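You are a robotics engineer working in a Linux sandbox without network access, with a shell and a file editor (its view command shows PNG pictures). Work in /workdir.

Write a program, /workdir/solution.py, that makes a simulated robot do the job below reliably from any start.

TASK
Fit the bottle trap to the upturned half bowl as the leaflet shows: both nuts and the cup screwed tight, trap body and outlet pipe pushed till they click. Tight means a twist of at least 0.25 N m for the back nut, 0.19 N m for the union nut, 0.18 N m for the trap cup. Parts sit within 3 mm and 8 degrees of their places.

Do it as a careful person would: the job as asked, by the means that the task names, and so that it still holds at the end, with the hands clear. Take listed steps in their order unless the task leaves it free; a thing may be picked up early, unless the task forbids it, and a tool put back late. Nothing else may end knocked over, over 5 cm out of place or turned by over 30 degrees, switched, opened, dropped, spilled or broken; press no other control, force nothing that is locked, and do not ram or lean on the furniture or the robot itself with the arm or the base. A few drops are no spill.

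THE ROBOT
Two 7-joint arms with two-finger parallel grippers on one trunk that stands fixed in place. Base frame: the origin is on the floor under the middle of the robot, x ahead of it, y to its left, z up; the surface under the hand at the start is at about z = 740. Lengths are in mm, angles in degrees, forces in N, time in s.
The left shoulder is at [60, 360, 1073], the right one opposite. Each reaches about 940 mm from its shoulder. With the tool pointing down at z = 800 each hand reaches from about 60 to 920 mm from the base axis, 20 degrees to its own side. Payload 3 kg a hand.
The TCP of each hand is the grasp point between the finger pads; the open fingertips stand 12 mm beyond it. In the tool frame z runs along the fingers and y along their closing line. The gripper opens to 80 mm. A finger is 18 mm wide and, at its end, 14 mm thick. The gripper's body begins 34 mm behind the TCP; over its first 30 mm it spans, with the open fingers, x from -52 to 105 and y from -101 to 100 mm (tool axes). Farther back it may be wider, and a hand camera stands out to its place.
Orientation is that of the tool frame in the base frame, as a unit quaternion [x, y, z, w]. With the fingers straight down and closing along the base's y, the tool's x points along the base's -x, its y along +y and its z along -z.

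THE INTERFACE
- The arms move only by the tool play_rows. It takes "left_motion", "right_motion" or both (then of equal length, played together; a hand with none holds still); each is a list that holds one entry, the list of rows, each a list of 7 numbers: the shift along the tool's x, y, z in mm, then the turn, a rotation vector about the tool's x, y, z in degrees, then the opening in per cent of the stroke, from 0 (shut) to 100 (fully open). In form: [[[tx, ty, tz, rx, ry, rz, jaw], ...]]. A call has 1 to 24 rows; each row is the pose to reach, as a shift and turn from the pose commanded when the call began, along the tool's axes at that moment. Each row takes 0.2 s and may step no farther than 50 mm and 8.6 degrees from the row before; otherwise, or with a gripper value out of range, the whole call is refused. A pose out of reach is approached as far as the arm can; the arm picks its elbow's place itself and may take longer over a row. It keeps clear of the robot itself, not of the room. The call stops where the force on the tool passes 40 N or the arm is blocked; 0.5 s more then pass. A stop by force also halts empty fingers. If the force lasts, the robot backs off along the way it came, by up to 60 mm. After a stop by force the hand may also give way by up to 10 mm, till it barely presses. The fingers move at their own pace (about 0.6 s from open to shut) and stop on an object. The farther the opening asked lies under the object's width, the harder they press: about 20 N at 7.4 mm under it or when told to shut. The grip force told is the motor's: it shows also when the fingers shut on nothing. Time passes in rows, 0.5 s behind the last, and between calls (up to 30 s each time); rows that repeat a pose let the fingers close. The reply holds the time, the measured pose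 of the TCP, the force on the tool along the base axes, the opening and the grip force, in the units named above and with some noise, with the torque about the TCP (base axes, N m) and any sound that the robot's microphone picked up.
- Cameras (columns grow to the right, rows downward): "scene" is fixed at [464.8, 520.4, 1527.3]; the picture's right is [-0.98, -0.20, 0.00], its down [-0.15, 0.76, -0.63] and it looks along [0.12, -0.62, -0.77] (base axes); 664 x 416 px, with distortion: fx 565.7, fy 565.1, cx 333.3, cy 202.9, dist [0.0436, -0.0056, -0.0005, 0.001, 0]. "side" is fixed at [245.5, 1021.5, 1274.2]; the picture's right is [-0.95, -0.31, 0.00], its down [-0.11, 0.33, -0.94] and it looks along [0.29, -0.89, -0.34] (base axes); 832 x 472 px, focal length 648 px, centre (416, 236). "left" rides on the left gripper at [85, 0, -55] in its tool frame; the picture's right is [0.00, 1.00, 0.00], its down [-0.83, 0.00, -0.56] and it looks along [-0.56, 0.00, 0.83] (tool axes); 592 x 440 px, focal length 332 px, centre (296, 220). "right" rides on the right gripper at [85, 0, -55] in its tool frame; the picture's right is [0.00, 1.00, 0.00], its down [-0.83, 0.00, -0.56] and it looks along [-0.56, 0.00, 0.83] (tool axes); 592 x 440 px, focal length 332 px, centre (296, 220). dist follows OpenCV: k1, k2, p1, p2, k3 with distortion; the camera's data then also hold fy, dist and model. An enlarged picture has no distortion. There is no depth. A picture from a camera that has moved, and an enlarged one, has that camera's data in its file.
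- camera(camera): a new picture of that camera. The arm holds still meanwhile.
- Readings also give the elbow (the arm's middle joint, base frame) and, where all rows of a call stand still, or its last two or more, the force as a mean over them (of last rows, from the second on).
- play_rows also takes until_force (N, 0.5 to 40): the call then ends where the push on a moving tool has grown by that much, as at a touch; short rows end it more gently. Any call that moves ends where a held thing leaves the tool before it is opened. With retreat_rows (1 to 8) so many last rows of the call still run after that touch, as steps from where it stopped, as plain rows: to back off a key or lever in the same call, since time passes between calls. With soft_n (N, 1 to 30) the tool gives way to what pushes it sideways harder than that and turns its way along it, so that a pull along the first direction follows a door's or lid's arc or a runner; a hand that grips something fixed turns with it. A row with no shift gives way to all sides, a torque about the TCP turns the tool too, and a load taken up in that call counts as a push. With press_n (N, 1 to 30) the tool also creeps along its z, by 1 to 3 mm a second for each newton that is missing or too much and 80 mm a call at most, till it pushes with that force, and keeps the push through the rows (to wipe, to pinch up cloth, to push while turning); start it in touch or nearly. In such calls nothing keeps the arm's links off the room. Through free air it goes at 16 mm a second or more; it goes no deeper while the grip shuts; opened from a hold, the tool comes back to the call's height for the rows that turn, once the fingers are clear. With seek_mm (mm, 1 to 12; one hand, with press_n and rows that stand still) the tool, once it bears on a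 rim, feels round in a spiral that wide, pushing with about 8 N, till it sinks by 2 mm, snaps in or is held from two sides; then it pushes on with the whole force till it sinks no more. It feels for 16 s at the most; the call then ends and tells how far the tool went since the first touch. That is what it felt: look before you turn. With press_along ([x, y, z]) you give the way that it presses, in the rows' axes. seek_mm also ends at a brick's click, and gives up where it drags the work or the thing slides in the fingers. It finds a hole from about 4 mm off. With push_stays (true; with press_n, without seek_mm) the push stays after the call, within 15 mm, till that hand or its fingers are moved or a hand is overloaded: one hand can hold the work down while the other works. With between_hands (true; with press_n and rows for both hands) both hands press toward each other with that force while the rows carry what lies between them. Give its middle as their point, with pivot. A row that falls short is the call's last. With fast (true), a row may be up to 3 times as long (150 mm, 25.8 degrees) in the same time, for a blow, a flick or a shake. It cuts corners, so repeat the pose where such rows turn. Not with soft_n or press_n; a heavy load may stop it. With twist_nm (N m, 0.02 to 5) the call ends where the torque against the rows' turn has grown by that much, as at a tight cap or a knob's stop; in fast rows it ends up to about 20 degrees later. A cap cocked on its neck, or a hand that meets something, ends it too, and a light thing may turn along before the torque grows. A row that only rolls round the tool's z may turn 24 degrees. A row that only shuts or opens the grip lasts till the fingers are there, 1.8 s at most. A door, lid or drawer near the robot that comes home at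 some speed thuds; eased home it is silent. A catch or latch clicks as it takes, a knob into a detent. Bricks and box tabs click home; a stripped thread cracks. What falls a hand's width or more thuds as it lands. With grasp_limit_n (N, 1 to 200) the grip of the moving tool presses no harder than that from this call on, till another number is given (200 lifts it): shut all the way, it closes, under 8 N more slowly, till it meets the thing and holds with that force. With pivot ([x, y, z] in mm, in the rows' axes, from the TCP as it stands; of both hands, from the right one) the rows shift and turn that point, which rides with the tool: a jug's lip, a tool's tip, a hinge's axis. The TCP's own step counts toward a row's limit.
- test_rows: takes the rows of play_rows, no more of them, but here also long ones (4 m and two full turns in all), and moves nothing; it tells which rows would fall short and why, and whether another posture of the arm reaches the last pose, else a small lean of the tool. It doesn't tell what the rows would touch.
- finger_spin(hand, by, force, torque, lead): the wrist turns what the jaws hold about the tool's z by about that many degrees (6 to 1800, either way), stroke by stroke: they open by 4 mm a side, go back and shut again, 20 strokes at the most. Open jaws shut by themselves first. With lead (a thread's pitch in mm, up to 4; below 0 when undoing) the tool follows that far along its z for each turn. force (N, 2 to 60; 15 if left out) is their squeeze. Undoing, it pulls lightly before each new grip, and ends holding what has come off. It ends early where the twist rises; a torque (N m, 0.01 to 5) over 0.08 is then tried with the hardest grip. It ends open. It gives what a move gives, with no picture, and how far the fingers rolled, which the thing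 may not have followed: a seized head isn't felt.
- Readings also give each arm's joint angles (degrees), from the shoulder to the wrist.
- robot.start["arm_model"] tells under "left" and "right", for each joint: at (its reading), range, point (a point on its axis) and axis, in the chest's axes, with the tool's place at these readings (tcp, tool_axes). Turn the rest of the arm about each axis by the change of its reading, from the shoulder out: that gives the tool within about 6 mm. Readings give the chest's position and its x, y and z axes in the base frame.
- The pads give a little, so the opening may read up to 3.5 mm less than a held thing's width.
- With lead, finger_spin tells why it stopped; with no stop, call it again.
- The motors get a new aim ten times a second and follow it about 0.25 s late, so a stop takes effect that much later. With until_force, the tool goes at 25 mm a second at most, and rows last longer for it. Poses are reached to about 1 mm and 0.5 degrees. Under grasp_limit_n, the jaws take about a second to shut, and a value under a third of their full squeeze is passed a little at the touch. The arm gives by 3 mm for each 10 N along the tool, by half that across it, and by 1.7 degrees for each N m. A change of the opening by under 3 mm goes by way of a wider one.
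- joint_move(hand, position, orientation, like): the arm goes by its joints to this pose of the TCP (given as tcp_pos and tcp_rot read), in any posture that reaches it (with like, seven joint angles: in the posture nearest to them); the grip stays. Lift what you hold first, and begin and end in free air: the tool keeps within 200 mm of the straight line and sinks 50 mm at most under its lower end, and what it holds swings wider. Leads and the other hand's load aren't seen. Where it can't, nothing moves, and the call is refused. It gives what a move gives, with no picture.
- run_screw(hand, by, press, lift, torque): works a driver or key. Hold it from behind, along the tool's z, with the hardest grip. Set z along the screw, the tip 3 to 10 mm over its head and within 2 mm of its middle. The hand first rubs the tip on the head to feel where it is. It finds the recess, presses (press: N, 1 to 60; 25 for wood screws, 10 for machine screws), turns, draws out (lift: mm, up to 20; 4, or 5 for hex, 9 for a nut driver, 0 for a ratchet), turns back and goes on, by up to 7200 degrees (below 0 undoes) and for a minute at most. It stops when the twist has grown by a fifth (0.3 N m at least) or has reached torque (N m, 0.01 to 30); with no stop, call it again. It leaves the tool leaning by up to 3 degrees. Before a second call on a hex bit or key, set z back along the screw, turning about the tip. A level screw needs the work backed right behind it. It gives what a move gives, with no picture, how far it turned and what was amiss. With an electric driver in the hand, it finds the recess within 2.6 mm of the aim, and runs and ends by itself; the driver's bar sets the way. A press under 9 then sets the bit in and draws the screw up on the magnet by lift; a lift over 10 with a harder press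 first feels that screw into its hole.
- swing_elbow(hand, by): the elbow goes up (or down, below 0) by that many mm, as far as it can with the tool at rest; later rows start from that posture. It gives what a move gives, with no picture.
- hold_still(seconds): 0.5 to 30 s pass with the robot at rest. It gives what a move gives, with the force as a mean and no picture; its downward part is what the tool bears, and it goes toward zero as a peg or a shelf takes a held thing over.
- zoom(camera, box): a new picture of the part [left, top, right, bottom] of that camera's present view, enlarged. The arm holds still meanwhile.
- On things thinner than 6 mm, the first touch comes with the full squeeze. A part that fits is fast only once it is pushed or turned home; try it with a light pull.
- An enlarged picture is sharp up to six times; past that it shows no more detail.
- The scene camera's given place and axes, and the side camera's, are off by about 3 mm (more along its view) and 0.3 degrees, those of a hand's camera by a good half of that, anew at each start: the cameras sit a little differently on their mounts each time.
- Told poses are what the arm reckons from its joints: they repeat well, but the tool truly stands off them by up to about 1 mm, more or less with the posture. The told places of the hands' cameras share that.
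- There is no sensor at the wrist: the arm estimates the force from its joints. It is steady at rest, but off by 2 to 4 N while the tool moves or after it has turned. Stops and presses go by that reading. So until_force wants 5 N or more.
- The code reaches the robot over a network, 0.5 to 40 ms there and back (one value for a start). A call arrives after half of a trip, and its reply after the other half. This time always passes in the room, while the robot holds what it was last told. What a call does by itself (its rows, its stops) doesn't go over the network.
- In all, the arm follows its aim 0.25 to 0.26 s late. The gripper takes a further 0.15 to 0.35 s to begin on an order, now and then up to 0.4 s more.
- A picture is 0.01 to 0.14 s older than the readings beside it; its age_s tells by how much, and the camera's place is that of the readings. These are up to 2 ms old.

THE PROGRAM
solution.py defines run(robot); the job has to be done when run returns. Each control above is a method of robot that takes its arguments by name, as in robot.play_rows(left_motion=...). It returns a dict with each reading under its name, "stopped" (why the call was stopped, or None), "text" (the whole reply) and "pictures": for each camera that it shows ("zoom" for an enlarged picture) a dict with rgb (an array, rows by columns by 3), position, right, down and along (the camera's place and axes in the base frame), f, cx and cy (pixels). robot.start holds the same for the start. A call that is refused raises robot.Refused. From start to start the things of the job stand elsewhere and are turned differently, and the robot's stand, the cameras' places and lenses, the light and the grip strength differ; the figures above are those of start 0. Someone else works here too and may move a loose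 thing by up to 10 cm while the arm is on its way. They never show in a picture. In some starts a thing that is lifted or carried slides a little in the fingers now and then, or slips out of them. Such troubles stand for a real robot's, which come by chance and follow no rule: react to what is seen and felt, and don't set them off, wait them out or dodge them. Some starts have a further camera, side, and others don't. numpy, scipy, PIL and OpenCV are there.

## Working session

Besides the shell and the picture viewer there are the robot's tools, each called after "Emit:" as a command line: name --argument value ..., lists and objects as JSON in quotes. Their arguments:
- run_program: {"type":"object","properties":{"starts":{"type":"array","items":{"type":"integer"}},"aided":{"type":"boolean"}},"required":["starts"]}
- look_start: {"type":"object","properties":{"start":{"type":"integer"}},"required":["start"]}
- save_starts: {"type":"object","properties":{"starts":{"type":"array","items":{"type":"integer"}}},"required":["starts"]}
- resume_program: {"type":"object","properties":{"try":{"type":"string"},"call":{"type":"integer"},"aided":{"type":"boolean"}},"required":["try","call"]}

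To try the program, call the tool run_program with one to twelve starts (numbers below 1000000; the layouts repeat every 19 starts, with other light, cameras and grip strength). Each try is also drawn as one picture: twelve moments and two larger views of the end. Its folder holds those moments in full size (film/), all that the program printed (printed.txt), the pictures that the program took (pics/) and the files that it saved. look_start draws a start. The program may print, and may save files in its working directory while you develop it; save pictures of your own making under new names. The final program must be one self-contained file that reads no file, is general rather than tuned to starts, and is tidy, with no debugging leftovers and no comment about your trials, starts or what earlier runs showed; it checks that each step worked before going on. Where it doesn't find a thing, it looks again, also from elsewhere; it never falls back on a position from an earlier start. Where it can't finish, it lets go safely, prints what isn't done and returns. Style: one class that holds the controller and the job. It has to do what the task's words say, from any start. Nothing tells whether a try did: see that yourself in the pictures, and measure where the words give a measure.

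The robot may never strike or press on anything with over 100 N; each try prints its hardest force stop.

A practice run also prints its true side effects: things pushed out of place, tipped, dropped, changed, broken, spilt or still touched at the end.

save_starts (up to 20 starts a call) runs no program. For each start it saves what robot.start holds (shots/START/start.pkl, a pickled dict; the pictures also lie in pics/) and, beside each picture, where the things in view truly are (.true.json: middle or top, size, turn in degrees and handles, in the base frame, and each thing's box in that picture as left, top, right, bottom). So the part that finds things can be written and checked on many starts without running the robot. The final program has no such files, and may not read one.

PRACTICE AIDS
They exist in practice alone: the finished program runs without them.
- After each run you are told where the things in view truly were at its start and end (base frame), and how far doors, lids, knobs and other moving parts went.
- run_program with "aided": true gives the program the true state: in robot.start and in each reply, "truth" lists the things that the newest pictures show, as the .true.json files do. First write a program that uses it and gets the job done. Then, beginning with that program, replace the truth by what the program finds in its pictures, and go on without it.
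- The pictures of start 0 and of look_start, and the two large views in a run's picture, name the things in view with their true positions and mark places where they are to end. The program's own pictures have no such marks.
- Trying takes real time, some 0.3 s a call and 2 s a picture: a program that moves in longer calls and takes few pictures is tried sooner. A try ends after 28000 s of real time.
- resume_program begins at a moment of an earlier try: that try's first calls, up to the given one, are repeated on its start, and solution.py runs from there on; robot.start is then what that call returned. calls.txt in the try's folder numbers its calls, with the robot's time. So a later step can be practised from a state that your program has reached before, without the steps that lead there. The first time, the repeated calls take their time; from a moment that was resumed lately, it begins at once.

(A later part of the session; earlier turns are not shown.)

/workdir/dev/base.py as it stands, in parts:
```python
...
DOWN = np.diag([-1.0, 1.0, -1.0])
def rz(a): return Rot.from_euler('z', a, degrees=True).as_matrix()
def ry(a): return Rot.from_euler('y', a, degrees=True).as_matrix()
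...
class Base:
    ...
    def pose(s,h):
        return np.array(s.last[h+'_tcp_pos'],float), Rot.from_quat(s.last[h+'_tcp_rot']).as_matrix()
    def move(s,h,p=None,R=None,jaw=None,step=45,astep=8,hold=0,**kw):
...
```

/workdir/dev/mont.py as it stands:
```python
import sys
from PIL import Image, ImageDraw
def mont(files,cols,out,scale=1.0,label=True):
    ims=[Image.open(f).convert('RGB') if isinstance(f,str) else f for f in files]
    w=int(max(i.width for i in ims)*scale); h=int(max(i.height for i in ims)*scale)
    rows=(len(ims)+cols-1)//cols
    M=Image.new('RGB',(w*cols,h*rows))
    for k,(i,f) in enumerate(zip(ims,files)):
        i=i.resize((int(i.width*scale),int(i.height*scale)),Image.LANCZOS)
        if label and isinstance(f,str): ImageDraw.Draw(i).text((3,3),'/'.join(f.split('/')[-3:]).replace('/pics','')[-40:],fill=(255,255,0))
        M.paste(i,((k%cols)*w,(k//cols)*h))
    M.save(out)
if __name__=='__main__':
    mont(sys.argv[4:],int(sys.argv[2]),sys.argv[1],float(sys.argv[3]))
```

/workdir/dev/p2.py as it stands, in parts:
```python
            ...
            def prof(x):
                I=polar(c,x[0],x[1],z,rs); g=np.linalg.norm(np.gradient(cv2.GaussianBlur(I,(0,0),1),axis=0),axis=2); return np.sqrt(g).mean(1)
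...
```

Emit:
run_program --starts '[0]'

```text
start 0: the program ran to its end; ended at 20 s after 39 calls; force stops 0; side effects: none; picture: runs/007_start0/film.png
truly, at the start (base frame, mm): upturned half bowl middle [602.0, -73.0, 793.0], turned -88.0 degrees; rubber washer middle [631.0, 103.0, 751.0], turned -98.0 degrees; fibre washer middle [720.0, 91.0, 750.0], turned -98.0 degrees; flanged seal middle [521.0, 73.0, 748.0], turned -90.0 degrees; flanged tailpiece middle [801.0, -96.0, 771.0], turned 15.0 degrees; dip tube middle [421.0, -309.0, 774.0], turned -123.0 degrees; cup seal middle [809.0, 79.0, 751.0], turned -98.0 degrees; back nut middle [530.0, 151.0, 747.0], turned -100.0 degrees; union nut middle [806.0, -232.0, 751.0], turned -10.0 degrees; trap body middle [616.0, -279.0, 777.0], turned -85.0 degrees; trap cup middle [523.0, -264.0, 764.0], turned -5.0 degrees; outlet pipe middle [426.0, -233.0, 777.0], turned -80.0 degrees; sump seal middle [555.0, -405.0, 751.0], turned -90.0 degrees; flat screen middle [695.0, -405.0, 750.0], turned -90.0 degrees; seal rest middle [555.0, -405.0, 744.0], turned -90.0 degrees; blue filter cartridge middle [595.0, 262.0, 782.0], turned -90.0 degrees
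truly, at the end (base frame, mm): upturned half bowl middle [602.0, -73.0, 793.0], turned -88.0 degrees; rubber washer middle [631.0, 103.0, 751.0], turned -98.0 degrees; fibre washer middle [720.0, 91.0, 750.0], turned -98.0 degrees; flanged seal middle [521.0, 73.0, 748.0], turned -90.0 degrees; flanged tailpiece middle [801.0, -96.0, 771.0], turned 15.0 degrees; dip tube middle [421.0, -309.0, 774.0], turned -123.0 degrees; cup seal middle [809.0, 79.0, 751.0], turned -98.0 degrees; back nut middle [530.0, 151.0, 747.0], turned -100.0 degrees; union nut middle [806.0, -232.0, 751.0], turned -10.0 degrees; trap body middle [616.0, -279.0, 777.0], turned -85.0 degrees; trap cup middle [523.0, -264.0, 764.0], turned -5.0 degrees; outlet pipe middle [426.0, -233.0, 777.0], turned -80.0 degrees; sump seal middle [555.0, -405.0, 751.0], turned -90.0 degrees; seal rest middle [555.0, -405.0, 744.0], turned -90.0 degrees; fine filter middle [457.0, -405.0, 769.0], turned -90.0 degrees; flat screen middle [695.0, -405.0, 750.0], turned -90.0 degrees
.4, 2.2, 1.1] [-0.31, 0.0, -0.05] 80.1
   cam [ 601.6  -199.54  929.61] [ 0.03 -0.    0.09] ['stopped', 'text', 'taken', 'pictures']
   cam [ 601.6  -199.54  929.61] [ 0.03 -0.    0.09] ['stopped', 'text', 'taken', 'pictures']
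[601, -200, 930] 13.1 [600.5, -200.1, 930.2] [0.   0.   0.11] [-0.5, 2.2, 1.1] [-0.32, 0.01, -0.08] 80.1
   cam [ 601.6  -199.54  929.61] [ 0.03 -0.    0.09] ['stopped', 'text', 'taken', 'pictures']
  still 14.1 [600.5, -200.1, 930.2] [0.   0.   0.11] [-0.4, 2.5, 1.3] [-0.37, 0.02, -0.09] 80.1
  still 15.2 [600.5, -200.1, 930.2] [0.   0.   0.11] [-0.1, 2.4, 1.1] [-0.34, 0.07, -0.1] 80.1
  still 16.2 [600.5, -200.1, 930.2] [0.   0.   0.11] [-0.4, 2.1, 1.5] [-0.29, 0.01, -0.06] 80.1
   cam [ 601.6  -199.54  929.61] [ 0.03 -0.    0.09] ['stopped', 'text', 'taken', 'pictures']
   cam [ 601.6  -199.54  929.61] [ 0.03 -0.    0.09] ['stopped', 'text', 'taken', 'pictures']
[601, -199.5, 930] 17.0 [600.5, -200.1, 930.2] [0.   0.   0.11] [-0.2, 2.4, 1.2] [-0.33, 0.07, -0.04] 80.1
   cam [ 601.6  -199.54  929.61] [ 0.03 -0.    0.09] ['stopped', 'text', 'taken', 'pictures']
  still 18.0 [600.5, -200.1, 930.2] [0. 0. 0.] [-0.2, 2.7, 1.6] [-0.34, 0.05, -0.05] 80.1
  still 19.1 [600.5, -200.1, 930.2] [0.   0.   0.11] [-0.1, 2.8, 1.6] [-0.37, 0.06, -0.05] 80.1
  still 20.1 [600.5, -200.1, 930.2] [0. 0. 0.] [-0.3, 2.6, 1.8] [-0.35, 0.05, -0.05] 80.1
   cam [ 601.6  -199.54  929.61] [ 0.03 -0.    0.09] ['stopped', 'text', 'taken', 'pictures']
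   cam [ 601.6  -199.54  929.61] [ 0.03 -0.    0.09] ['stopped', 'text', 'taken', 'pictures']
{'stopped': None, 'text': 'right hand would fall short: row 2 (row 2: the arm is stretched; short by 152.0 mm and 34.0 degrees; no clear posture reaches the last pose from here)', 'right hand would fall short': 'row 2 (row 2: the arm is stretched; short by 152.0 mm and 34.0 degrees; no clear posture reaches the last pose from here)', 'pictures': {}}
{'stopped': None, 'text': 'right hand would fall short: row 2 (row 2: joint 7 at its end (1 is at the shoulder); short by 0.0 mm and 23.0 degrees; another posture of the arm reaches the last pose)', 'right hand would fall short': 'row 2 (row 2: joint 7 at its end (1 is at the shoulder); short by 0.0 mm and 23.0 degrees; another posture of the arm reaches the last pose)', 'pictures': {}}
{'stopped': None, 'text': 'every row is in reach', 'every row is in reach': '', 'pictures': {}}
{'stopped': None, 'text': 'every row is in reach', 'every row is in reach': '', 'pictures': {}}
```

```bash
cd /workdir; cut -c1-130 runs/007_start0/printed.txt | head -24
```

```text
[600, -200, 950] 1.4 [599.7, -200.5, 950.4] [-0.11  0.    0.  ] [0.7, 0.8, 0.0] [-0.1, 0.1, 0.04] 80.1
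   cam [ 601.1  -199.86  949.89] [-0.07  0.01  0.06] ['stopped', 'text', 'taken', 'pictures']
  still 2.4 [599.5, -200.2, 949.9] [0.   0.   0.11] [1.1, 1.3, -0.4] [-0.22, 0.07, 0.01] 80.1
  still 3.5 [599.5, -200.2, 949.9] [0.   0.   0.11] [0.8, 1.0, -0.3] [-0.19, 0.02, -0.01] 80.1
  still 4.5 [599.5, -200.1, 949.9] [0.   0.   0.11] [1.0, 0.9, -0.2] [-0.18, 0.02, -0.07] 80.1
   cam [ 600.61 -199.93  949.81] [ 0.02 -0.01  0.1 ] ['stopped', 'text', 'taken', 'pictures']
   cam [ 600.61 -199.93  949.81] [ 0.02 -0.01  0.1 ] ['stopped', 'text', 'taken', 'pictures']
[600, -200, 930] 5.3 [599.6, -200.2, 930.2] [0.   0.   0.11] [-1.4, 1.9, 1.5] [-0.13, -0.12, 0.01] 80.1
   cam [ 600.82 -199.54  929.62] [ 0.02 -0.02  0.09] ['stopped', 'text', 'taken', 'pictures']
  still 6.3 [599.6, -200.3, 930.0] [0. 0. 0.] [-1.1, 1.9, 1.2] [-0.18, -0.04, 0.07] 80.1
  still 7.4 [599.6, -200.3, 930.0] [0. 0. 0.] [-1.1, 2.0, 0.8] [-0.2, -0.01, 0.06] 80.1
  still 8.4 [599.6, -200.2, 930.0] [0.   0.   0.11] [-1.4, 1.9, 1.0] [-0.18, -0.04, 0.06] 80.1
   cam [ 600.8  -199.64  929.5 ] [ 0.02 -0.    0.09] ['stopped', 'text', 'taken', 'pictures']
   cam [ 600.8  -199.64  929.5 ] [ 0.02 -0.    0.09] ['stopped', 'text', 'taken', 'pictures']
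[600.5, -200, 930] 9.2 [600.4, -200.1, 930.2] [0.   0.   0.11] [-0.8, 2.1, 1.2] [-0.33, -0.02, -0.02] 80.1
   cam [ 601.59 -199.64  929.59] [0.02 0.   0.09] ['stopped', 'text', 'taken', 'pictures']
  still 10.2 [600.5, -200.1, 930.2] [0.   0.   0.11] [-0.6, 2.0, 0.9] [-0.31, -0.01, -0.06] 80.1
  still 11.2 [600.5, -200.1, 930.2] [0.   0.   0.11] [-0.6, 2.2, 0.9] [-0.31, -0.01, -0.07] 80.1
  still 12.3 [600.5, -200.1, 930.2] [0.   0.   0.11] [-0.4, 2.2, 1.1] [-0.31, 0.0, -0.05] 80.1
   cam [ 601.6  -199.54  929.61] [ 0.03 -0.    0.09] ['stopped', 'text', 'taken', 'pictures']
   cam [ 601.6  -199.54  929.61] [ 0.03 -0.    0.09] ['stopped', 'text', 'taken', 'pictures']
[601, -200, 930] 13.1 [600.5, -200.1, 930.2] [0.   0.   0.11] [-0.5, 2.2, 1.1] [-0.32, 0.01, -0.08] 80.1
   cam [ 601.6  -199.54  929.61] [ 0.03 -0.    0.09] ['stopped', 'text', 'taken', 'pictures']
  still 14.1 [600.5, -200.1, 930.2] [0.   0.   0.11] [-0.4, 2.5, 1.3] [-0.37, 0.02, -0.09] 80.1
```

```bash
cd /workdir; cat > dev/vis.py <<'E'
import numpy as np, cv2
from scipy.spatial.transform import Rotation as Rot

def torus(r, t):
    return [(r + t * np.cos(a), t + t * np.sin(a)) for a in np.radians(np.arange(-75, 285, 30))]

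# outlines (radius, height), counter-clockwise, of the turned pieces of each part, with their x offset
SHAPES = {
    'rubber washer': [(0, [(24, 0), (30, 0), (30, 5), (24, 5)])],
    'fibre washer': [(0, [(24, 0), (30, 0), (30, 3), (24, 3)])],
    'cup seal': [(0, torus(26.8, 1.55))],
    'back nut': [(0, [(24, 0), (30, 0), (30, 2), (28.5, 2), (28.5, 14), (24, 14)])],
    'flanged seal': [(0, [(13, 0), (17.7, 0), (18.5, .8), (18.5, 8), (22.4, 8), (22.4, 11), (15.5, 11), (15.5, 16.2), (14.7, 17), (13, 17)])],
    'flanged tailpiece': [(0, [(16, 0), (22.4, 0), (22.4, 2), (19, 2), (19, 61.2), (18.2, 62), (16, 62)])],
    'union nut': [(0, [(24, 0), (28.2, 0), (28.2, 21), (19.5, 21), (19.5, 18), (24, 18)])],
    'trap body': [(0, [(19.5, 0), (23, 0), (23, 20), (28, 20), (28, 63), (25, 63), (25, 74.2), (24.2, 75), (22, 75), (22, 50), (19.5, 50)]),
                  (57, [(0, 35), (10, 36.5), (17, 43), (19.3, 52), (19.3, 75), (16.3, 75), (16.3, 55), (0, 55)])],
    'dip tube': [(0, [(15, 0), (17.2, 0), (18, .8), (18, 67.2), (17.2, 68), (15, 68)])],
    'trap cup': [(0, [(25.5, 0), (29.3, 0), (29.3, 12), (28, 12), (28, 45), (26.5, 47), (0, 47), (0, 44), (25.5, 44)])],
    'outlet pipe': [(0, [(13.5, 0), (15.2, 0), (16, .8), (16, 74.2), (15.2, 75), (13.5, 75)])],
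    'waste': [(0, [(19, 0), (23.5, 0), (23.5, 35.1), (22.6, 36), (19.9, 36), (19, 35.1)])],
}
_CELL = 0.25
_RASTER = {}
def raster(outline):
    key = tuple(map(tuple, outline))
    if key not in _RASTER:
        pts = np.array(outline, float)
        r, z = np.meshgrid((np.arange(int(pts[:, 0].max() / _CELL) + 2) + .5) * _CELL, (np.arange(int(pts[:, 1].max() / _CELL) + 2) + .5) * _CELL, indexing='ij')
        inside = np.zeros(r.shape, bool)
        for a, b in zip(pts, np.roll(pts, -1, 0)):
            if a[1] != b[1]:
                inside ^= ((a[1] > z) != (b[1] > z)) & (r < a[0] + (z - a[1]) * (b[0] - a[0]) / (b[1] - a[1]))
        _RASTER[key] = inside
    return _RASTER[key]

def hidden(points, eye, shape):
    """Which points (in the part's frame) the part hides from the eye."""
    ray = eye - points
    ray /= np.linalg.norm(ray, axis=1, keepdims=True)
    out = np.zeros(len(points), bool)
    for x0, outline in shape:
        grid = raster(outline)
        mid = np.array([x0, 0, grid.shape[1] * _CELL / 2])
        size = np.hypot(grid.shape[0], grid.shape[1] / 2) * _CELL
        t = np.maximum(((mid - points) * ray).sum(1)[:, None] + np.arange(-size, size, 0.8), 0.6)
        q = points[:, None] + t[..., None] * ray[:, None]
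        i = (np.hypot(q[..., 0] - x0, q[..., 1]) / _CELL).astype(int)
        j = np.floor(q[..., 2] / _CELL).astype(int)
        out |= (grid[np.minimum(i, grid.shape[0] - 1), np.clip(j, 0, grid.shape[1] - 1)] & (j >= 0)).any(1)
    return out

def model_edges(shape, eye, spacing=1.5):
    """Points, tangents and weights of the edges that the eye sees (all in the part's frame)."""
    P, T, W, N = [], [], [], []
    for x0, outline in shape:
        pts = np.array(outline, float); o = np.array([x0, 0, 0.]); e = eye - o
        d = np.roll(pts, -1, 0) - pts
        n = np.stack([d[:, 1], -d[:, 0]], 1) / np.linalg.norm(d, axis=1, keepdims=True)
        for k, (r, z) in enumerate(pts):
            n1, n2 = n[k - 1], n[k]
            if r > 1:
                a = np.linspace(0, 2 * np.pi, int(2 * np.pi * r / spacing), endpoint=False)
                c, s = np.cos(a), np.sin(a)
                out = e[0] * c + e[1] * s - r
                f1, f2 = n1[0] * out + n1[1] * (e[2] - z) > 0, n2[0] * out + n2[1] * (e[2] - z) > 0
                convex = n1[0] * n2[1] - n1[1] * n2[0] > 0
                bend = n1 @ n2
                w = np.where(f1 != f2, 1.0 * convex, f1 * (0 if bend > .8 else .3 if bend > .3 else 1.0 if convex else .4))
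                m = (n1 + n2) / np.linalg.norm(n1 + n2); keep = w > 0
                P.append((o + np.stack([r * c, r * s, np.full_like(c, z)], 1))[keep]); T.append(np.stack([-s, c, 0 * c], 1)[keep]); W.append(w[keep])
                N.append(np.stack([m[0] * c, m[0] * s, np.full_like(c, m[1])], 1)[keep])
            length = np.linalg.norm(d[k])
            if n2[0] > .3 and length > 4:
                cosine = (r - n2[1] / n2[0] * (e[2] - z)) / max(np.hypot(e[0], e[1]), 1e-6)
                if abs(cosine) < 1:
                    t = np.linspace(0, 1, int(length / spacing) + 2)[1:-1, None]
                    for a in np.arctan2(e[1], e[0]) + np.array([-1, 1]) * np.arccos(cosine):
                        lift = np.array([[np.cos(a), np.sin(a), 0], [0, 0, 1]])
                        P.append(o + (pts[k] + t * d[k]) @ lift); T.append(np.tile(d[k] / length @ lift, (len(t), 1))); W.append(np.ones(len(t))); N.append(np.tile(n2 @ lift, (len(t), 1)))
    P, T, W, N = map(np.concatenate, (P, T, W, N))
    keep = ~hidden(P + 0.35 * N, eye, shape)
    return P[keep], T[keep], W[keep]

def project(view, P):
    q = (P - view['eye']) @ view['axes']
    return q[..., :2] / np.maximum(q[..., 2:], 1) * view['f'] + view['centre']

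def sample(image, uv):
    flat = uv.reshape(-1, 2).astype(np.float32); n = len(flat)
    flat = np.concatenate([flat, np.zeros((-n % 1000, 2), np.float32)]).reshape(-1, 1000, 2)
    out = cv2.remap(image, flat, None, cv2.INTER_LINEAR, borderMode=cv2.BORDER_CONSTANT)
    return out.reshape(-1, *image.shape[2:])[:n].reshape(*uv.shape[:-1], *image.shape[2:])

def make_view(pic):
    v = dict(rgb=pic['rgb'], eye=np.array(pic['position'], float), axes=Rot.from_matrix(np.stack([pic['right'], pic['down'], pic['along']], 1)).as_matrix(), f=pic['f'], centre=np.array([pic['cx'], pic['cy']]) - .5)
    tone = cv2.GaussianBlur(np.sqrt(pic['rgb'].astype(np.float32) + 8), (0, 0), 1.1)
    v['gx'], v['gy'] = cv2.Sobel(tone, -1, 1, 0, scale=1 / 8), cv2.Sobel(tone, -1, 0, 1, scale=1 / 8)
    v['noise'] = max(float(np.median(np.sqrt((v['gx']**2 + v['gy']**2).sum(2)))), 0.02)
    v['free'] = np.zeros(tone.shape[:2], np.float32); v['free'][3:-3, 3:-3] = 1
    return v

def fit(shape, views, pos, rot, sigma, windows=(2.5, 1.5, .8, .5, .35, .35), debug=None):
    """Refine a pose. sigma: prior of shift (mm) and turn (degrees) about base axes."""
    pos0 = pos = np.array(pos, float); rot0 = rot
    prior = np.diag(1 / np.maximum(np.r_[sigma[:3], np.radians(sigma[3:])], 1e-6)**2)
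    for it, window in enumerate(windows):
        if it in (0, 2):
            edges = [model_edges(shape, rot.T @ (v['eye'] - pos)) for v in views]
        J, E, Wt, found, total, dbg = [], [], [], 0, 1e-9, []
        for v, (P, T, W) in zip(views, edges):
            arm = P @ rot.T; X = pos + arm
            uv = project(v, X); t = project(v, X + T @ rot.T * .1) - uv
            n = np.stack([-t[:, 1], t[:, 0]], 1); n /= np.linalg.norm(n, axis=1, keepdims=True) + 1e-12
            ok = sample(v['free'], uv) > .99
            if ok.sum() < 5: continue
            arm, X, uv, n, W = arm[ok], X[ok], uv[ok], n[ok], W[ok]
            scale = v['f'] / np.linalg.norm(X - v['eye'], axis=1).mean()
            reach = max(window * scale, 1.5)
            s = np.arange(-np.ceil(reach) - 1, np.ceil(reach) + 1.1, .5)
            line = uv[:, None] + s[:, None] * n[:, None]
            gx, gy = sample(v['gx'], line), sample(v['gy'], line)
            g = np.linalg.norm(gx * n[:, None, :1] + gy * n[:, None, 1:], axis=2)
            across = np.linalg.norm(gx * n[:, None, 1:] - gy * n[:, None, :1], axis=2)
            mid = g[:, 1:-1]
            strength = mid / (mid + 5 * v['noise']) * ((mid >= g[:, :-2]) & (mid > g[:, 2:]) & (mid > 2 * across[:, 1:-1]) & (mid > 2 * v['noise']))
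            k = np.argmax(strength * np.exp(-.5 * (s[1:-1] / reach)**2), 1); i = np.arange(len(k))
            a, b, c = g[i, k], g[i, k + 1], g[i, k + 2]
            e = (s[k + 1] + .25 * (a - c) / np.minimum(a - 2 * b + c, -1e-9)) / scale
            G = np.stack([((project(v, X + .1 * d) - uv) * n).sum(1) / (.1 * scale) for d in np.eye(3)], 1)
            J.append(np.hstack([G, np.cross(arm, G)])); E.append(np.where(strength[i, k] > 0, e, 0)); Wt.append(W * strength[i, k])
            found += (W * (strength[i, k] > 0) * (abs(e) < max(.3, 1.2 / scale))).sum(); total += W.sum()
            dbg.append((v, uv, np.where(strength[i, k] > 0, e, 9), W))
        if not J: return dict(pos=pos, rot=rot, score=0, info=np.zeros((6, 6)), seen=0)
        J, E, Wt = np.concatenate(J), np.concatenate(E), np.concatenate(Wt)
        now = np.r_[pos - pos0, Rot.from_matrix(rot @ rot0.T).as_rotvec()]
        step = np.zeros(6)
        for _ in range(5):
            w = Wt / (1 + ((E - J @ step) / (.4 * window))**2)**2 / 0.4**2
            info = J.T @ (w[:, None] * J)
            step = np.linalg.solve(info + prior, J.T @ (w * E) - prior @ now)
        pos = pos + step[:3]; rot = Rot.from_rotvec(step[3:]).as_matrix() @ rot
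    if debug is not None: debug.extend(dbg)
    return dict(pos=pos, rot=rot, score=found / total, info=info, seen=total)

def flow(view, blur):
    """Edge directions as doubled angles, each edge counting about one, spread over blur pixels."""
    gx, gy = view['gx'], view['gy']
    a, b = (gx * gx - gy * gy).sum(2), 2 * (gx * gy).sum(2)
    m = np.hypot(a, b)
    ridge = np.sqrt(m) >= .7 * cv2.dilate(np.sqrt(m), np.ones((5, 5)))
    w = ridge * view['free'] / (m + (4 * view['noise'])**2)
    return cv2.GaussianBlur(np.dstack([a * w, b * w]).astype(np.float32), (0, 0), blur)

def coarse(shape, views, pos, rot, shifts, blur=.6):
    """The scores of the part moved by each of the shifts."""
    score = np.zeros(len(shifts)); total = 1e-9
    for v in views:
        P, T, W = model_edges(shape, rot.T @ (v['eye'] - pos), 3.0)
        X = pos + P @ rot.T; uv = project(v, X); t = project(v, X + T @ rot.T * .1) - uv
        a = 2 * np.arctan2(t[:, 0], -t[:, 1])
        field = flow(v, max(.7, blur * v['f'] / np.linalg.norm(pos - v['eye'])))
        f = sample(field, project(v, X + shifts[:, None]))
        score += (f[..., 0] * np.cos(a) + f[..., 1] * np.sin(a)) @ W; total += W.sum()
    return score / total

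def grid(*axes):
    return np.stack(np.meshgrid(*axes, indexing='ij'), -1).reshape(-1, len(axes)).astype(float)

def draw(dbg):
    v, uv, e, W = dbg
    im = cv2.resize(v['rgb'], None, fx=1.5, fy=1.5, interpolation=cv2.INTER_CUBIC).copy()
    for (x, y), d, w in zip((uv + .5) * 1.5 - .5, e, W):
        cv2.circle(im, (int(x * 16), int(y * 16)), 16, (0, 255, 0) if abs(d) < .2 else (255, 255, 0) if abs(d) < 1 else (255, 0, 255), -1, cv2.LINE_AA, 4)
    return im
E
cat > dev/p3.py <<'E'
import pickle,sys,time; sys.path.insert(0,'dev')
from vis import *
from mont import mont
from PIL import Image
np.set_printoptions(suppress=True,precision=2,linewidth=200)
out,T=pickle.load(open('runs/005_start0/prof.pkl','rb'))
ims=[]
for n,t in T.items():
    if n+' top' not in out: continue
    for view in ('top','obl'):
        t0=time.time()
        v=make_view(out[n+' '+view][0]); pos=np.r_[t['centre'][:2],t['foot_top_z'][0]]; rot=np.eye(3); name=n
        if 'bowl' in n: name='waste'; pos[2]=810
        if 'body' in n: rot=Rot.from_euler('z',t['yaw'],degrees=True).as_matrix(); pos-=rot[:,0]*24
        sh=grid(np.arange(-5,5.1,.5),np.arange(-5,5.1,.5),[0]); sc=coarse(SHAPES[name],[v],pos,rot,sh)
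        d=[]; r=fit(SHAPES[name],[v],pos+sh[sc.argmax()],rot,[3,3,3,0,0,3*('body' in n)],windows=(1,.8,.5,.35,.35),debug=d)
        print(n,view,sh[sc.argmax()],round(sc.max(),2),r['pos']-pos,round(r['score'],2),np.sqrt(np.diag(np.linalg.inv(r['info'][:3,:3]))),round(time.time()-t0,2))
        ims.append(Image.fromarray(draw(d[0])).rotate(180))
mont(ims[1::2],4,'dev/v.png',0.56)
mont([ims[i] for i in (9,19,21,15)],2,'dev/v2.png',1)
E
python3 dev/p3.py
```

```text
upturned half bowl top [2. 1. 0.] 0.26 [ 1.72  1.14 -0.29] 0.89 [0.06 0.06 0.31] 0.2
upturned half bowl obl [2.  1.5 0. ] 0.23 [1.42 1.36 0.6 ] 0.95 [0.25 0.06 0.22] 0.14
rubber washer top [ 1. -3.  0.] 0.24 [ 1.15 -3.12 -1.75] 0.7 [0.05 0.05 0.25] 0.12
rubber washer obl [ 1.5 -3.   0. ] 0.24 [ 1.7  -2.89 -0.65] 0.69 [0.28 0.06 0.25] 0.1
fibre washer top [ 1.5 -3.   0. ] 0.33 [ 1.93 -3.17 -1.09] 0.81 [0.13 0.05 0.27] 0.13
fibre washer obl [ 1.5 -3.   0. ] 0.32 [ 1.76 -3.21 -0.32] 0.71 [0.29 0.06 0.27] 0.12
flanged seal top [ 2.  -3.5  0. ] 0.33 [ 2.14 -3.45 -1.36] 0.97 [0.05 0.05 0.37] 0.12
flanged seal obl [ 2.5 -3.5  0. ] 0.3 [ 1.34 -3.4   1.08] 0.74 [0.44 0.07 0.39] 0.08
flanged tailpiece top [2. 2. 0.] 0.23 [1.61 1.84 0.8 ] 0.89 [0.15 0.04 0.32] 0.08
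flanged tailpiece obl [2.5 2.  0. ] 0.23 [1.79 2.03 0.7 ] 0.89 [0.24 0.05 0.22] 0.09
dip tube top [2.5 2.  0. ] 0.31 [2.32 1.92 0.12] 0.99 [0.05 0.05 0.38] 0.11
dip tube obl [2. 2. 0.] 0.23 [1.69 2.22 0.44] 0.9 [0.31 0.04 0.26] 0.07
cup seal top [ 2. -3.  0.] 0.31 [ 1.83 -3.26  0.57] 0.99 [0.13 0.05 0.27] 0.06
cup seal obl [ 2.5 -3.5  0. ] 0.34 [ 1.23 -3.39  1.  ] 0.98 [0.27 0.05 0.23] 0.06
back nut top [ 2. -3.  0.] 0.27 [ 1.73 -2.93 -1.68] 0.91 [0.04 0.04 0.22] 0.07
back nut obl [ 2. -3.  0.] 0.26 [ 2.18 -3.25 -0.18] 0.67 [0.26 0.05 0.24] 0.11
union nut top [2.5 1.5 0. ] 0.22 [2.13 1.39 0.24] 0.91 [0.12 0.04 0.24] 0.09
union nut obl [2.5 1.5 0. ] 0.22 [2.2  1.34 0.5 ] 0.89 [0.24 0.05 0.21] 0.11
trap body top [2.  2.5 0. ] 0.32 [ 1.9   2.21 -1.16] 0.52 [0.05 0.05 0.23] 0.14
trap body obl [1.5 2.  0. ] 0.16 [0.63 2.01 0.99] 0.43 [0.18 0.05 0.15] 0.12
trap cup top [2.5 1.  0. ] 0.19 [ 2.34  1.1  -1.82] 0.79 [0.06 0.06 0.26] 0.06
trap cup obl [-1.   1.5  0. ] 0.13 [-0.82  1.32 -0.11] 0.44 [0.35 0.06 0.26] 0.07
outlet pipe top [2. 2. 0.] 0.26 [2.3  2.1  0.31] 0.93 [0.07 0.06 0.52] 0.06
outlet pipe obl [2.5 2.  0. ] 0.27 [2.54 2.12 0.12] 0.96 [0.37 0.05 0.29] 0.07
```

View /workdir/dev/v2.png

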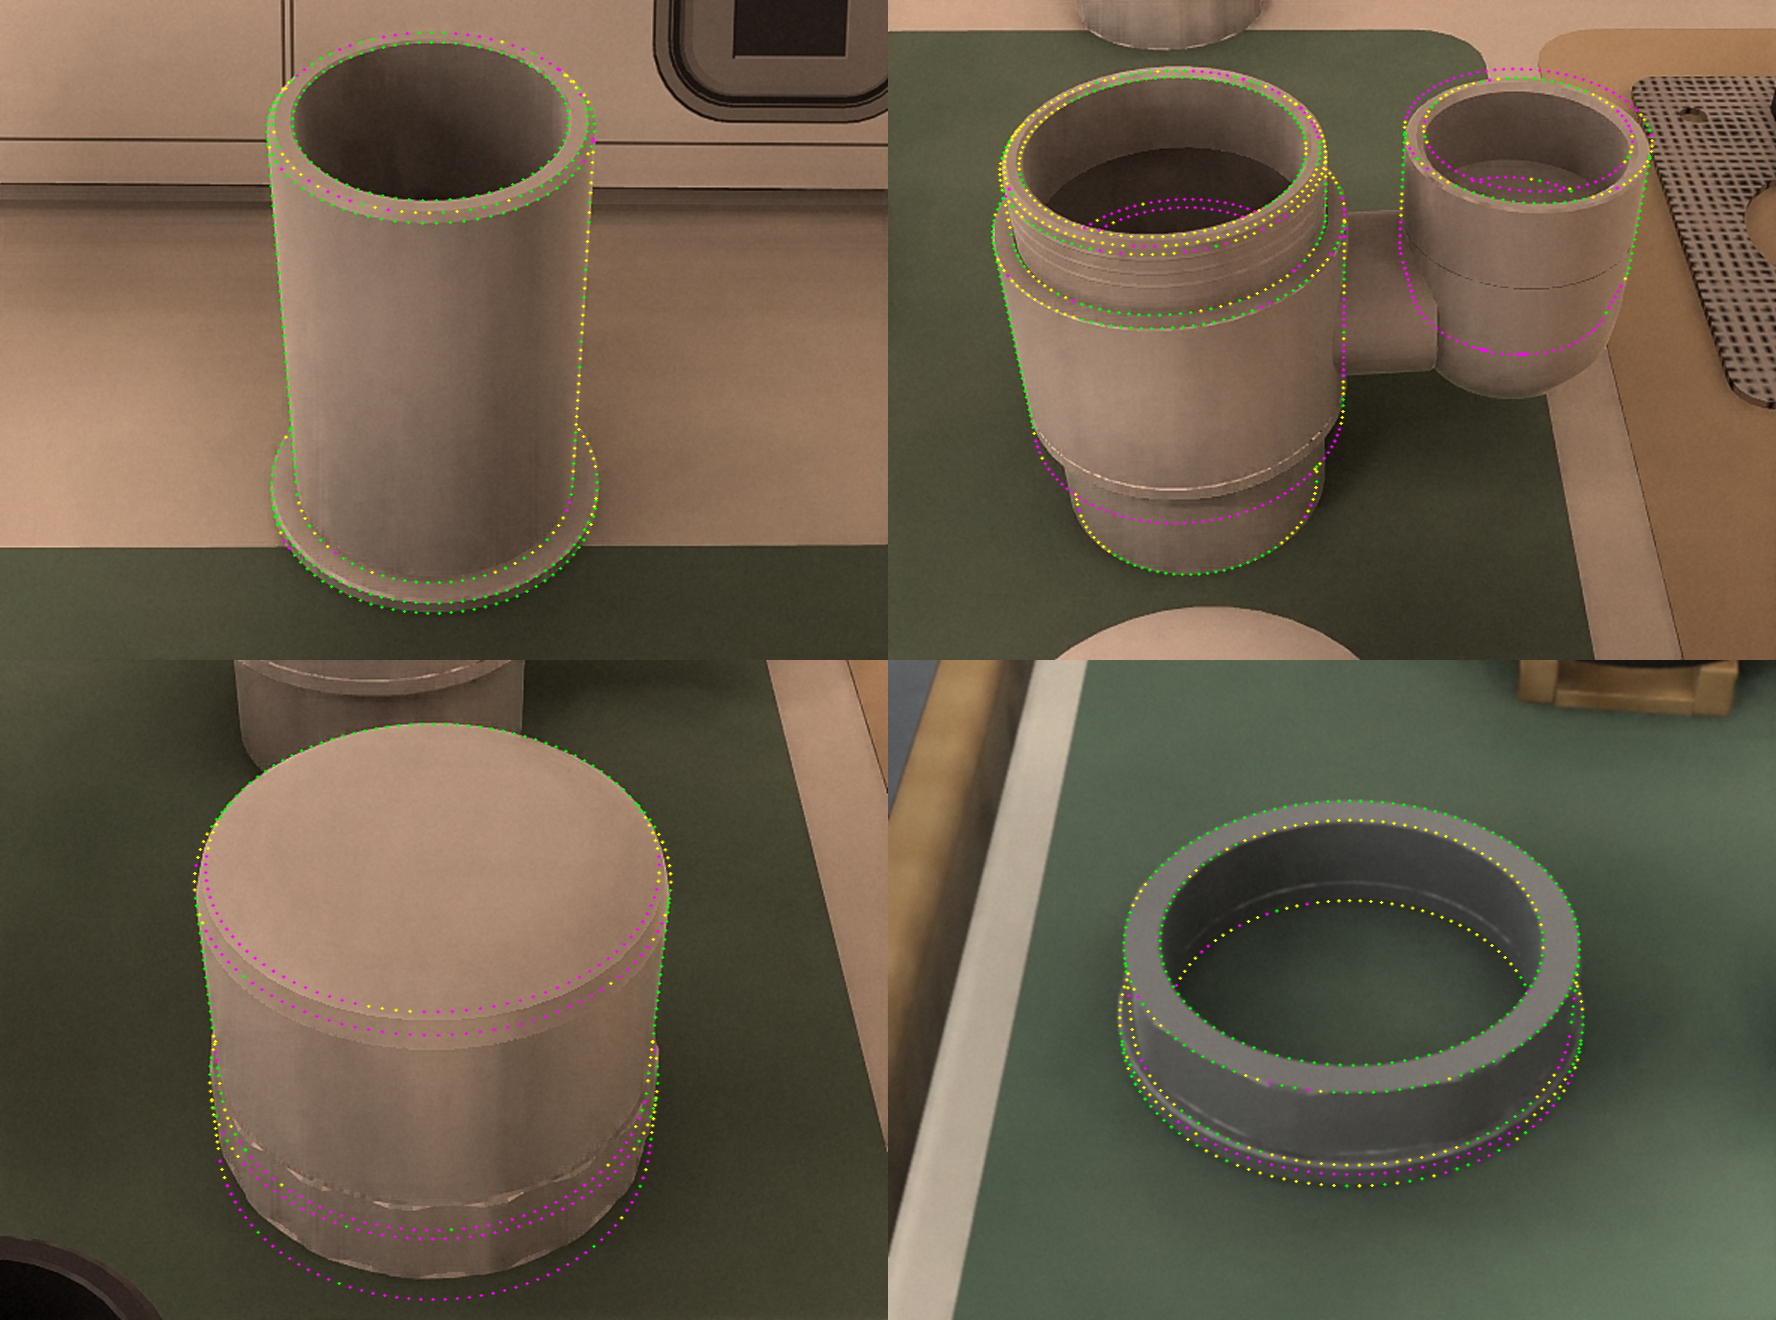

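```bash
cd /workdir; cat dev/base.py > solution.py; cat >> solution.py <<'E'
import pickle
def proj(c,P):
    d=np.array(P,float)-c['position']; z=d@c['along']
    return np.array([c['cx']+c['f']*(d@c['right'])/z, c['cy']+c['f']*(d@c['down'])/z]), z
def zoom_at(robot,b,cam,P,half):
    p,R=b.pose(cam)
    c=dict(position=p+R@[85,0,-55],right=R@[0,1,0],down=R@[-.8272,0,-.5619],along=R@[-.5619,0,.8272],f=332.3,cx=296,cy=220); W,H=592,440
    uv,z=proj(c,P); w=c['f']*half/z; a=W/H
    u=np.clip(uv[0],w*a,W-w*a); v=np.clip(uv[1],w,H-w)
    return robot.zoom(camera=cam,box=[int(u-w*a),int(v-w),int(u+w*a),int(v+w)])['pictures']['zoom']
def run(robot):
    b=Base(robot); out=[]
    T={t['name']:t for t in robot.start['truth']}
    b.move('left',[450,400,1100],DOWN,jaw=100); h='right'
    W=np.r_[T['upturned half bowl']['centre'][:2],846]
    def shot(tag,P,half):
        out.append((tag,zoom_at(robot,b,h,P,half),b.pose(h)))
    for yaw in (-90,0,90,170):
        for dz,off in ((40,0),(100,0),(100,45)):
            R=rz(yaw)@DOWN
            b.move(h,W+[0,0,dz]-R[:,0]*off,R,hold=3); shot(f'cal {yaw} {dz} {off}',W-[0,0,10],42)
    b.move(h,W+[0,0,100],rz(80)@DOWN)
    for d in ([40,0,0],[-40,0,0],[0,40,0],[0,-40,0],[0,0,40],[0,0,-30]):
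        b.move(h,W+[0,0,70]+d,DOWN); b.move(h,W+[0,0,70],DOWN,hold=3); shot(f'dir {d}',W-[0,0,10],42)
    out.append(('native',robot.camera(camera=h)['pictures'][h],b.pose(h)))
    for n in ['back nut','flanged seal','trap cup','trap body','union nut']:
        t=T[n]; P=np.array(t['centre'])
        b.move(h,[b.p[h][0],b.p[h][1],950])
        for yaw,lean,dist,el in ((0,25,170,85),(0,0,170,55),(0,-20,190,35),(90,-20,190,35),(-70,-10,190,45)):
            if n=='union nut' and lean>0: continue
            R=rz(yaw)@ry(lean)@DOWN
            cam=P+rz(yaw)@[-dist*np.cos(np.radians(el)),0,dist*np.sin(np.radians(el))]
            p=cam-R@[85,0,-55]; p[2]=max(p[2],865)
            b.move(h,[p[0],p[1],950],R); b.move(h,p,R,hold=3); shot(n,P,58 if 'body' in n else 40)
            b.move(h,[p[0],p[1],950],R)
    pickle.dump((out,T),open('prof.pkl','wb'))
E
```

```text
(no output)
```

Emit:
run_program --starts '[0]' --aided true

```text
start 0: the program ran to its end; ended at 176 s after 151 calls; force stops 0; side effects: none; picture: runs/008_start0/film.png
truly, at the start (base frame, mm): upturned half bowl middle [602.0, -73.0, 793.0], turned -88.0 degrees; rubber washer middle [631.0, 103.0, 751.0], turned -98.0 degrees; fibre washer middle [720.0, 91.0, 750.0], turned -98.0 degrees; flanged seal middle [521.0, 73.0, 748.0], turned -90.0 degrees; flanged tailpiece middle [801.0, -96.0, 771.0], turned 15.0 degrees; dip tube middle [421.0, -309.0, 774.0], turned -123.0 degrees; cup seal middle [809.0, 79.0, 751.0], turned -98.0 degrees; back nut middle [530.0, 151.0, 747.0], turned -100.0 degrees; union nut middle [806.0, -232.0, 751.0], turned -10.0 degrees; trap body middle [616.0, -279.0, 777.0], turned -85.0 degrees; trap cup middle [523.0, -264.0, 764.0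], turned -5.0 degrees; outlet pipe middle [426.0, -233.0, 777.0], turned -80.0 degrees; sump seal middle [555.0, -405.0, 751.0], turned -90.0 degrees; flat screen middle [695.0, -405.0, 750.0], turned -90.0 degrees; seal rest middle [555.0, -405.0, 744.0], turned -90.0 degrees; blue filter cartridge middle [595.0, 262.0, 782.0], turned -90.0 degrees
truly, at the end (base frame, mm): upturned half bowl middle [602.0, -73.0, 793.0], turned -88.0 degrees; rubber washer middle [631.0, 103.0, 751.0], turned -98.0 degrees; fibre washer middle [720.0, 91.0, 750.0], turned -98.0 degrees; flanged seal middle [521.0, 73.0, 748.0], turned -90.0 degrees; flanged tailpiece middle [801.0, -96.0, 771.0], turned 15.0 degrees; dip tube middle [421.0, -309.0, 774.0], turned -123.0 degrees; cup seal middle [809.0, 79.0, 751.0], turned -98.0 degrees; back nut middle [530.0, 151.0, 747.0], turned -100.0 degrees; union nut middle [806.0, -232.0, 751.0], turned -10.0 degrees; trap body middle [616.0, -279.0, 777.0], turned -85.0 degrees; trap cup middle [523.0, -264.0, 764.0], turned -5.0 degrees; outlet pipe middle [426.0, -233.0, 777.0], turned -80.0 degrees; trap leaflet middle [960.0, -34.0, 873.0], turned -91.0 degrees; flat screen middle [695.0, -405.0, 750.0], turned -90.0 degrees; bridge link middle [570.0, 416.0, 763.0], turned -90.0 degrees; outlet elbow middle [570.0, 343.0, 763.0], turned -90.0 degrees
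```

```bash
cd /workdir; cat > dev/p4.py <<'E'
import pickle,sys,time; sys.path.insert(0,'dev')
from vis import *
from scipy.optimize import least_squares
np.set_printoptions(suppress=True,precision=2,linewidth=200)
out,T=pickle.load(open('runs/008_start0/prof.pkl','rb'))
a=np.radians(34.2); M=np.array([[0,1,0],[-np.cos(a),0,-np.sin(a)],[-np.sin(a),0,np.cos(a)]]).T
obs=[]
for tag,pic,(p,R) in out:
    if tag[:3] not in('cal','dir','nat'): continue
    v=make_view(pic); pos=np.array([602,-73,810.]); rot=np.eye(3)
    sh=grid(np.arange(-5,5.1,.5),np.arange(-5,5.1,.5),[0]); sc=coarse(SHAPES['waste'],[v],pos,rot,sh)
    r=fit(SHAPES['waste'],[v],pos+sh[sc.argmax()],rot,[3,3,3,0,0,0],windows=(1,.8,.5,.35,.35))
    top=r['pos']+[0,0,36]
    q=v['axes'].T@(top-v['eye']); I=v['axes'].T@r['info'][:3,:3]@v['axes']
    obs.append((tag,q,I,v['eye'],v['axes'],p+R@[85,0,-55],R@M))
    print(tag,top,round(r['score'],2),R.T@(v['eye']-p),p)
for mode in (3,5):
    def res(x,O):
        return [ (o[mode]+o[mode+1]@(x[:3]+Rot.from_rotvec(x[3:6],degrees=True).apply(o[1])))-x[6:9] for o in O]
    O=[o for o in obs if o[0][:3]=='cal']
    def f(x):
        r=[]
        for o,e in zip(O,res(x,O)):
            C=o[mode+1]@np.linalg.inv(o[2])@o[mode+1].T+np.eye(3)*.1**2
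            r.append(np.linalg.cholesky(np.linalg.inv(C)).T@e)
        return np.r_[np.concatenate(r),x[:3]/3,x[3:6]/.3,(x[8]-846)/.6]
    s=least_squares(f,np.r_[np.zeros(6),602,-73,846]); print(mode,s.x,s.cost,np.sqrt(np.diag(np.linalg.inv(s.jac.T@s.jac))))
    for o,e in zip(obs,res(s.x,obs)): print('   ',o[0],e)
E
python3 dev/p4.py
```

```text
cal -90 40 0 [604.45 -73.08 846.71] 0.84 [ 85.54   0.94 -54.44] [601.5 -73.6 885.9]
cal -90 100 0 [604.63 -73.24 846.9 ] 0.76 [ 85.44   1.48 -54.84] [601.8 -73.8 945.6]
cal -90 100 45 [604.28 -73.25 846.97] 0.83 [ 85.5    1.16 -55.1 ] [ 601.3 -118.4  946.4]
cal 0 40 0 [603.61 -71.59 847.01] 0.87 [ 83.88   0.43 -54.74] [602.  -73.4 886. ]
cal 0 100 0 [603.7  -71.53 846.83] 0.82 [ 84.01   0.4  -54.63] [601.6 -72.9 946.3]
cal 0 100 45 [603.91 -71.51 846.48] 0.75 [ 83.61   0.23 -54.73] [646.3 -73.4 946. ]
cal 90 40 0 [602.07 -72.61 847.12] 0.85 [ 84.6   -1.42 -55.  ] [602.1 -73.4 885.6]
cal 90 100 0 [601.98 -72.46 846.78] 0.8 [ 84.8   -1.41 -54.5 ] [601.4 -73.  946.1]
cal 90 100 45 [602.   -72.41 846.64] 0.82 [ 84.6   -1.32 -54.8 ] [601.4 -28.6 945.8]
cal 170 40 0 [602.71 -73.78 847.17] 0.85 [ 85.96  -0.83 -54.88] [601.9 -73.6 886.2]
cal 170 100 0 [603.39 -74.01 847.29] 0.7 [ 86.3   -0.68 -54.41] [601.8 -73.  945.9]
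cal 170 100 45 [602.67 -73.89 846.62] 0.85 [ 86.26  -0.88 -54.41] [557.8 -66.  945.7]
dir [40, 0, 0] [603.74 -71.42 847.  ] 0.84 [ 83.69   0.68 -54.77] [601.8 -73.8 916.3]
dir [-40, 0, 0] [603.8  -71.38 847.03] 0.84 [ 83.79   0.68 -54.87] [601.6 -73.9 915.9]
dir [0, 40, 0] [603.74 -71.36 846.96] 0.82 [ 83.89   0.58 -54.77] [601.7 -73.5 916.2]
dir [0, -40, 0] [603.55 -71.67 846.83] 0.85 [ 83.99   0.18 -54.57] [601.2 -73.7 916.6]
dir [0, 0, 40] [603.64 -71.62 847.01] 0.82 [ 83.69   0.38 -54.77] [601.5 -73.3 916.4]
dir [0, 0, -30] [603.85 -71.33 846.79] 0.84 [ 83.79   0.68 -54.57] [601.9 -73.5 915.8]
native [603.37 -71.4  847.36] 0.67 [ 83.79   0.68 -54.57] [601.9 -73.5 915.8]
3 [ -0.87  -0.71   0.51   0.03  -0.13   0.03 603.3  -72.78 846.02] 19.548361017948263 [0.25 0.39 0.49 0.08 0.1  0.07 0.03 0.03 0.59]
    cal -90 40 0 [-0.02  0.04 -0.17]
    cal -90 100 0 [ 0.06 -0.09  0.02]
    cal -90 100 45 [-0.21 -0.09  0.11]
    cal 0 40 0 [-0.03  0.03  0.12]
    cal 0 100 0 [ 0.03 -0.01 -0.05]
    cal 0 100 45 [ 0.23  0.09 -0.38]
    cal 90 40 0 [-0.06 -0.17  0.24]
    cal 90 100 0 [-0.06 -0.04 -0.1 ]
    cal 90 100 45 [-0.11  0.01 -0.22]
    cal 170 40 0 [-0.05  0.1   0.29]
    cal 170 100 0 [ 0.67 -0.04  0.41]
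    cal 170 100 45 [-0.06  0.   -0.24]
    dir [40, 0, 0] [0.09 0.15 0.12]
    dir [-40, 0, 0] [0.14 0.18 0.14]
    dir [0, 40, 0] [0.08 0.2  0.08]
    dir [0, -40, 0] [-0.1  -0.1  -0.06]
    dir [0, 0, 40] [-0.02 -0.05  0.13]
    dir [0, 0, -30] [ 0.2   0.24 -0.09]
    native [-0.28  0.17  0.47]
5 [ -1.28  -0.73   0.74   0.07   0.05  -0.02 602.15 -73.29 846.06] 18.65941995249313 [0.25 0.39 0.49 0.08 0.1  0.07 0.03 0.03 0.59]
    cal -90 40 0 [ 0.02 -0.07  0.11]
    cal -90 100 0 [-0.09 -0.07 -0.11]
    cal -90 100 45 [-0.18 -0.1  -0.26]
    cal 0 40 0 [ 0.06 -0.    0.08]
    cal 0 100 0 [ 0.15  0.12 -0.01]
    cal 0 100 45 [-0.05  0.15 -0.4 ]
    cal 90 40 0 [-0.01 -0.08 -0.13]
    cal 90 100 0 [-0.04  0.17  0.04]
    cal 90 100 45 [ 0.04 -0.05 -0.34]
    cal 170 40 0 [-0.04  0.02  0.12]
    cal 170 100 0 [ 0.68 -0.02  0.55]
    cal 170 100 45 [-0.06 -0.09  0.01]
    dir [40, 0, 0] [-0.01  0.02  0.06]
    dir [-40, 0, 0] [ 0.12  0.03 -0.03]
    dir [0, 40, 0] [0.18 0.16 0.02]
    dir [0, -40, 0] [0.05 0.22 0.05]
    dir [0, 0, 40] [-0.14  0.05  0.05]
    dir [0, 0, -30] [0.15 0.06 0.01]
    native [-0.34 -0.02  0.58]
```

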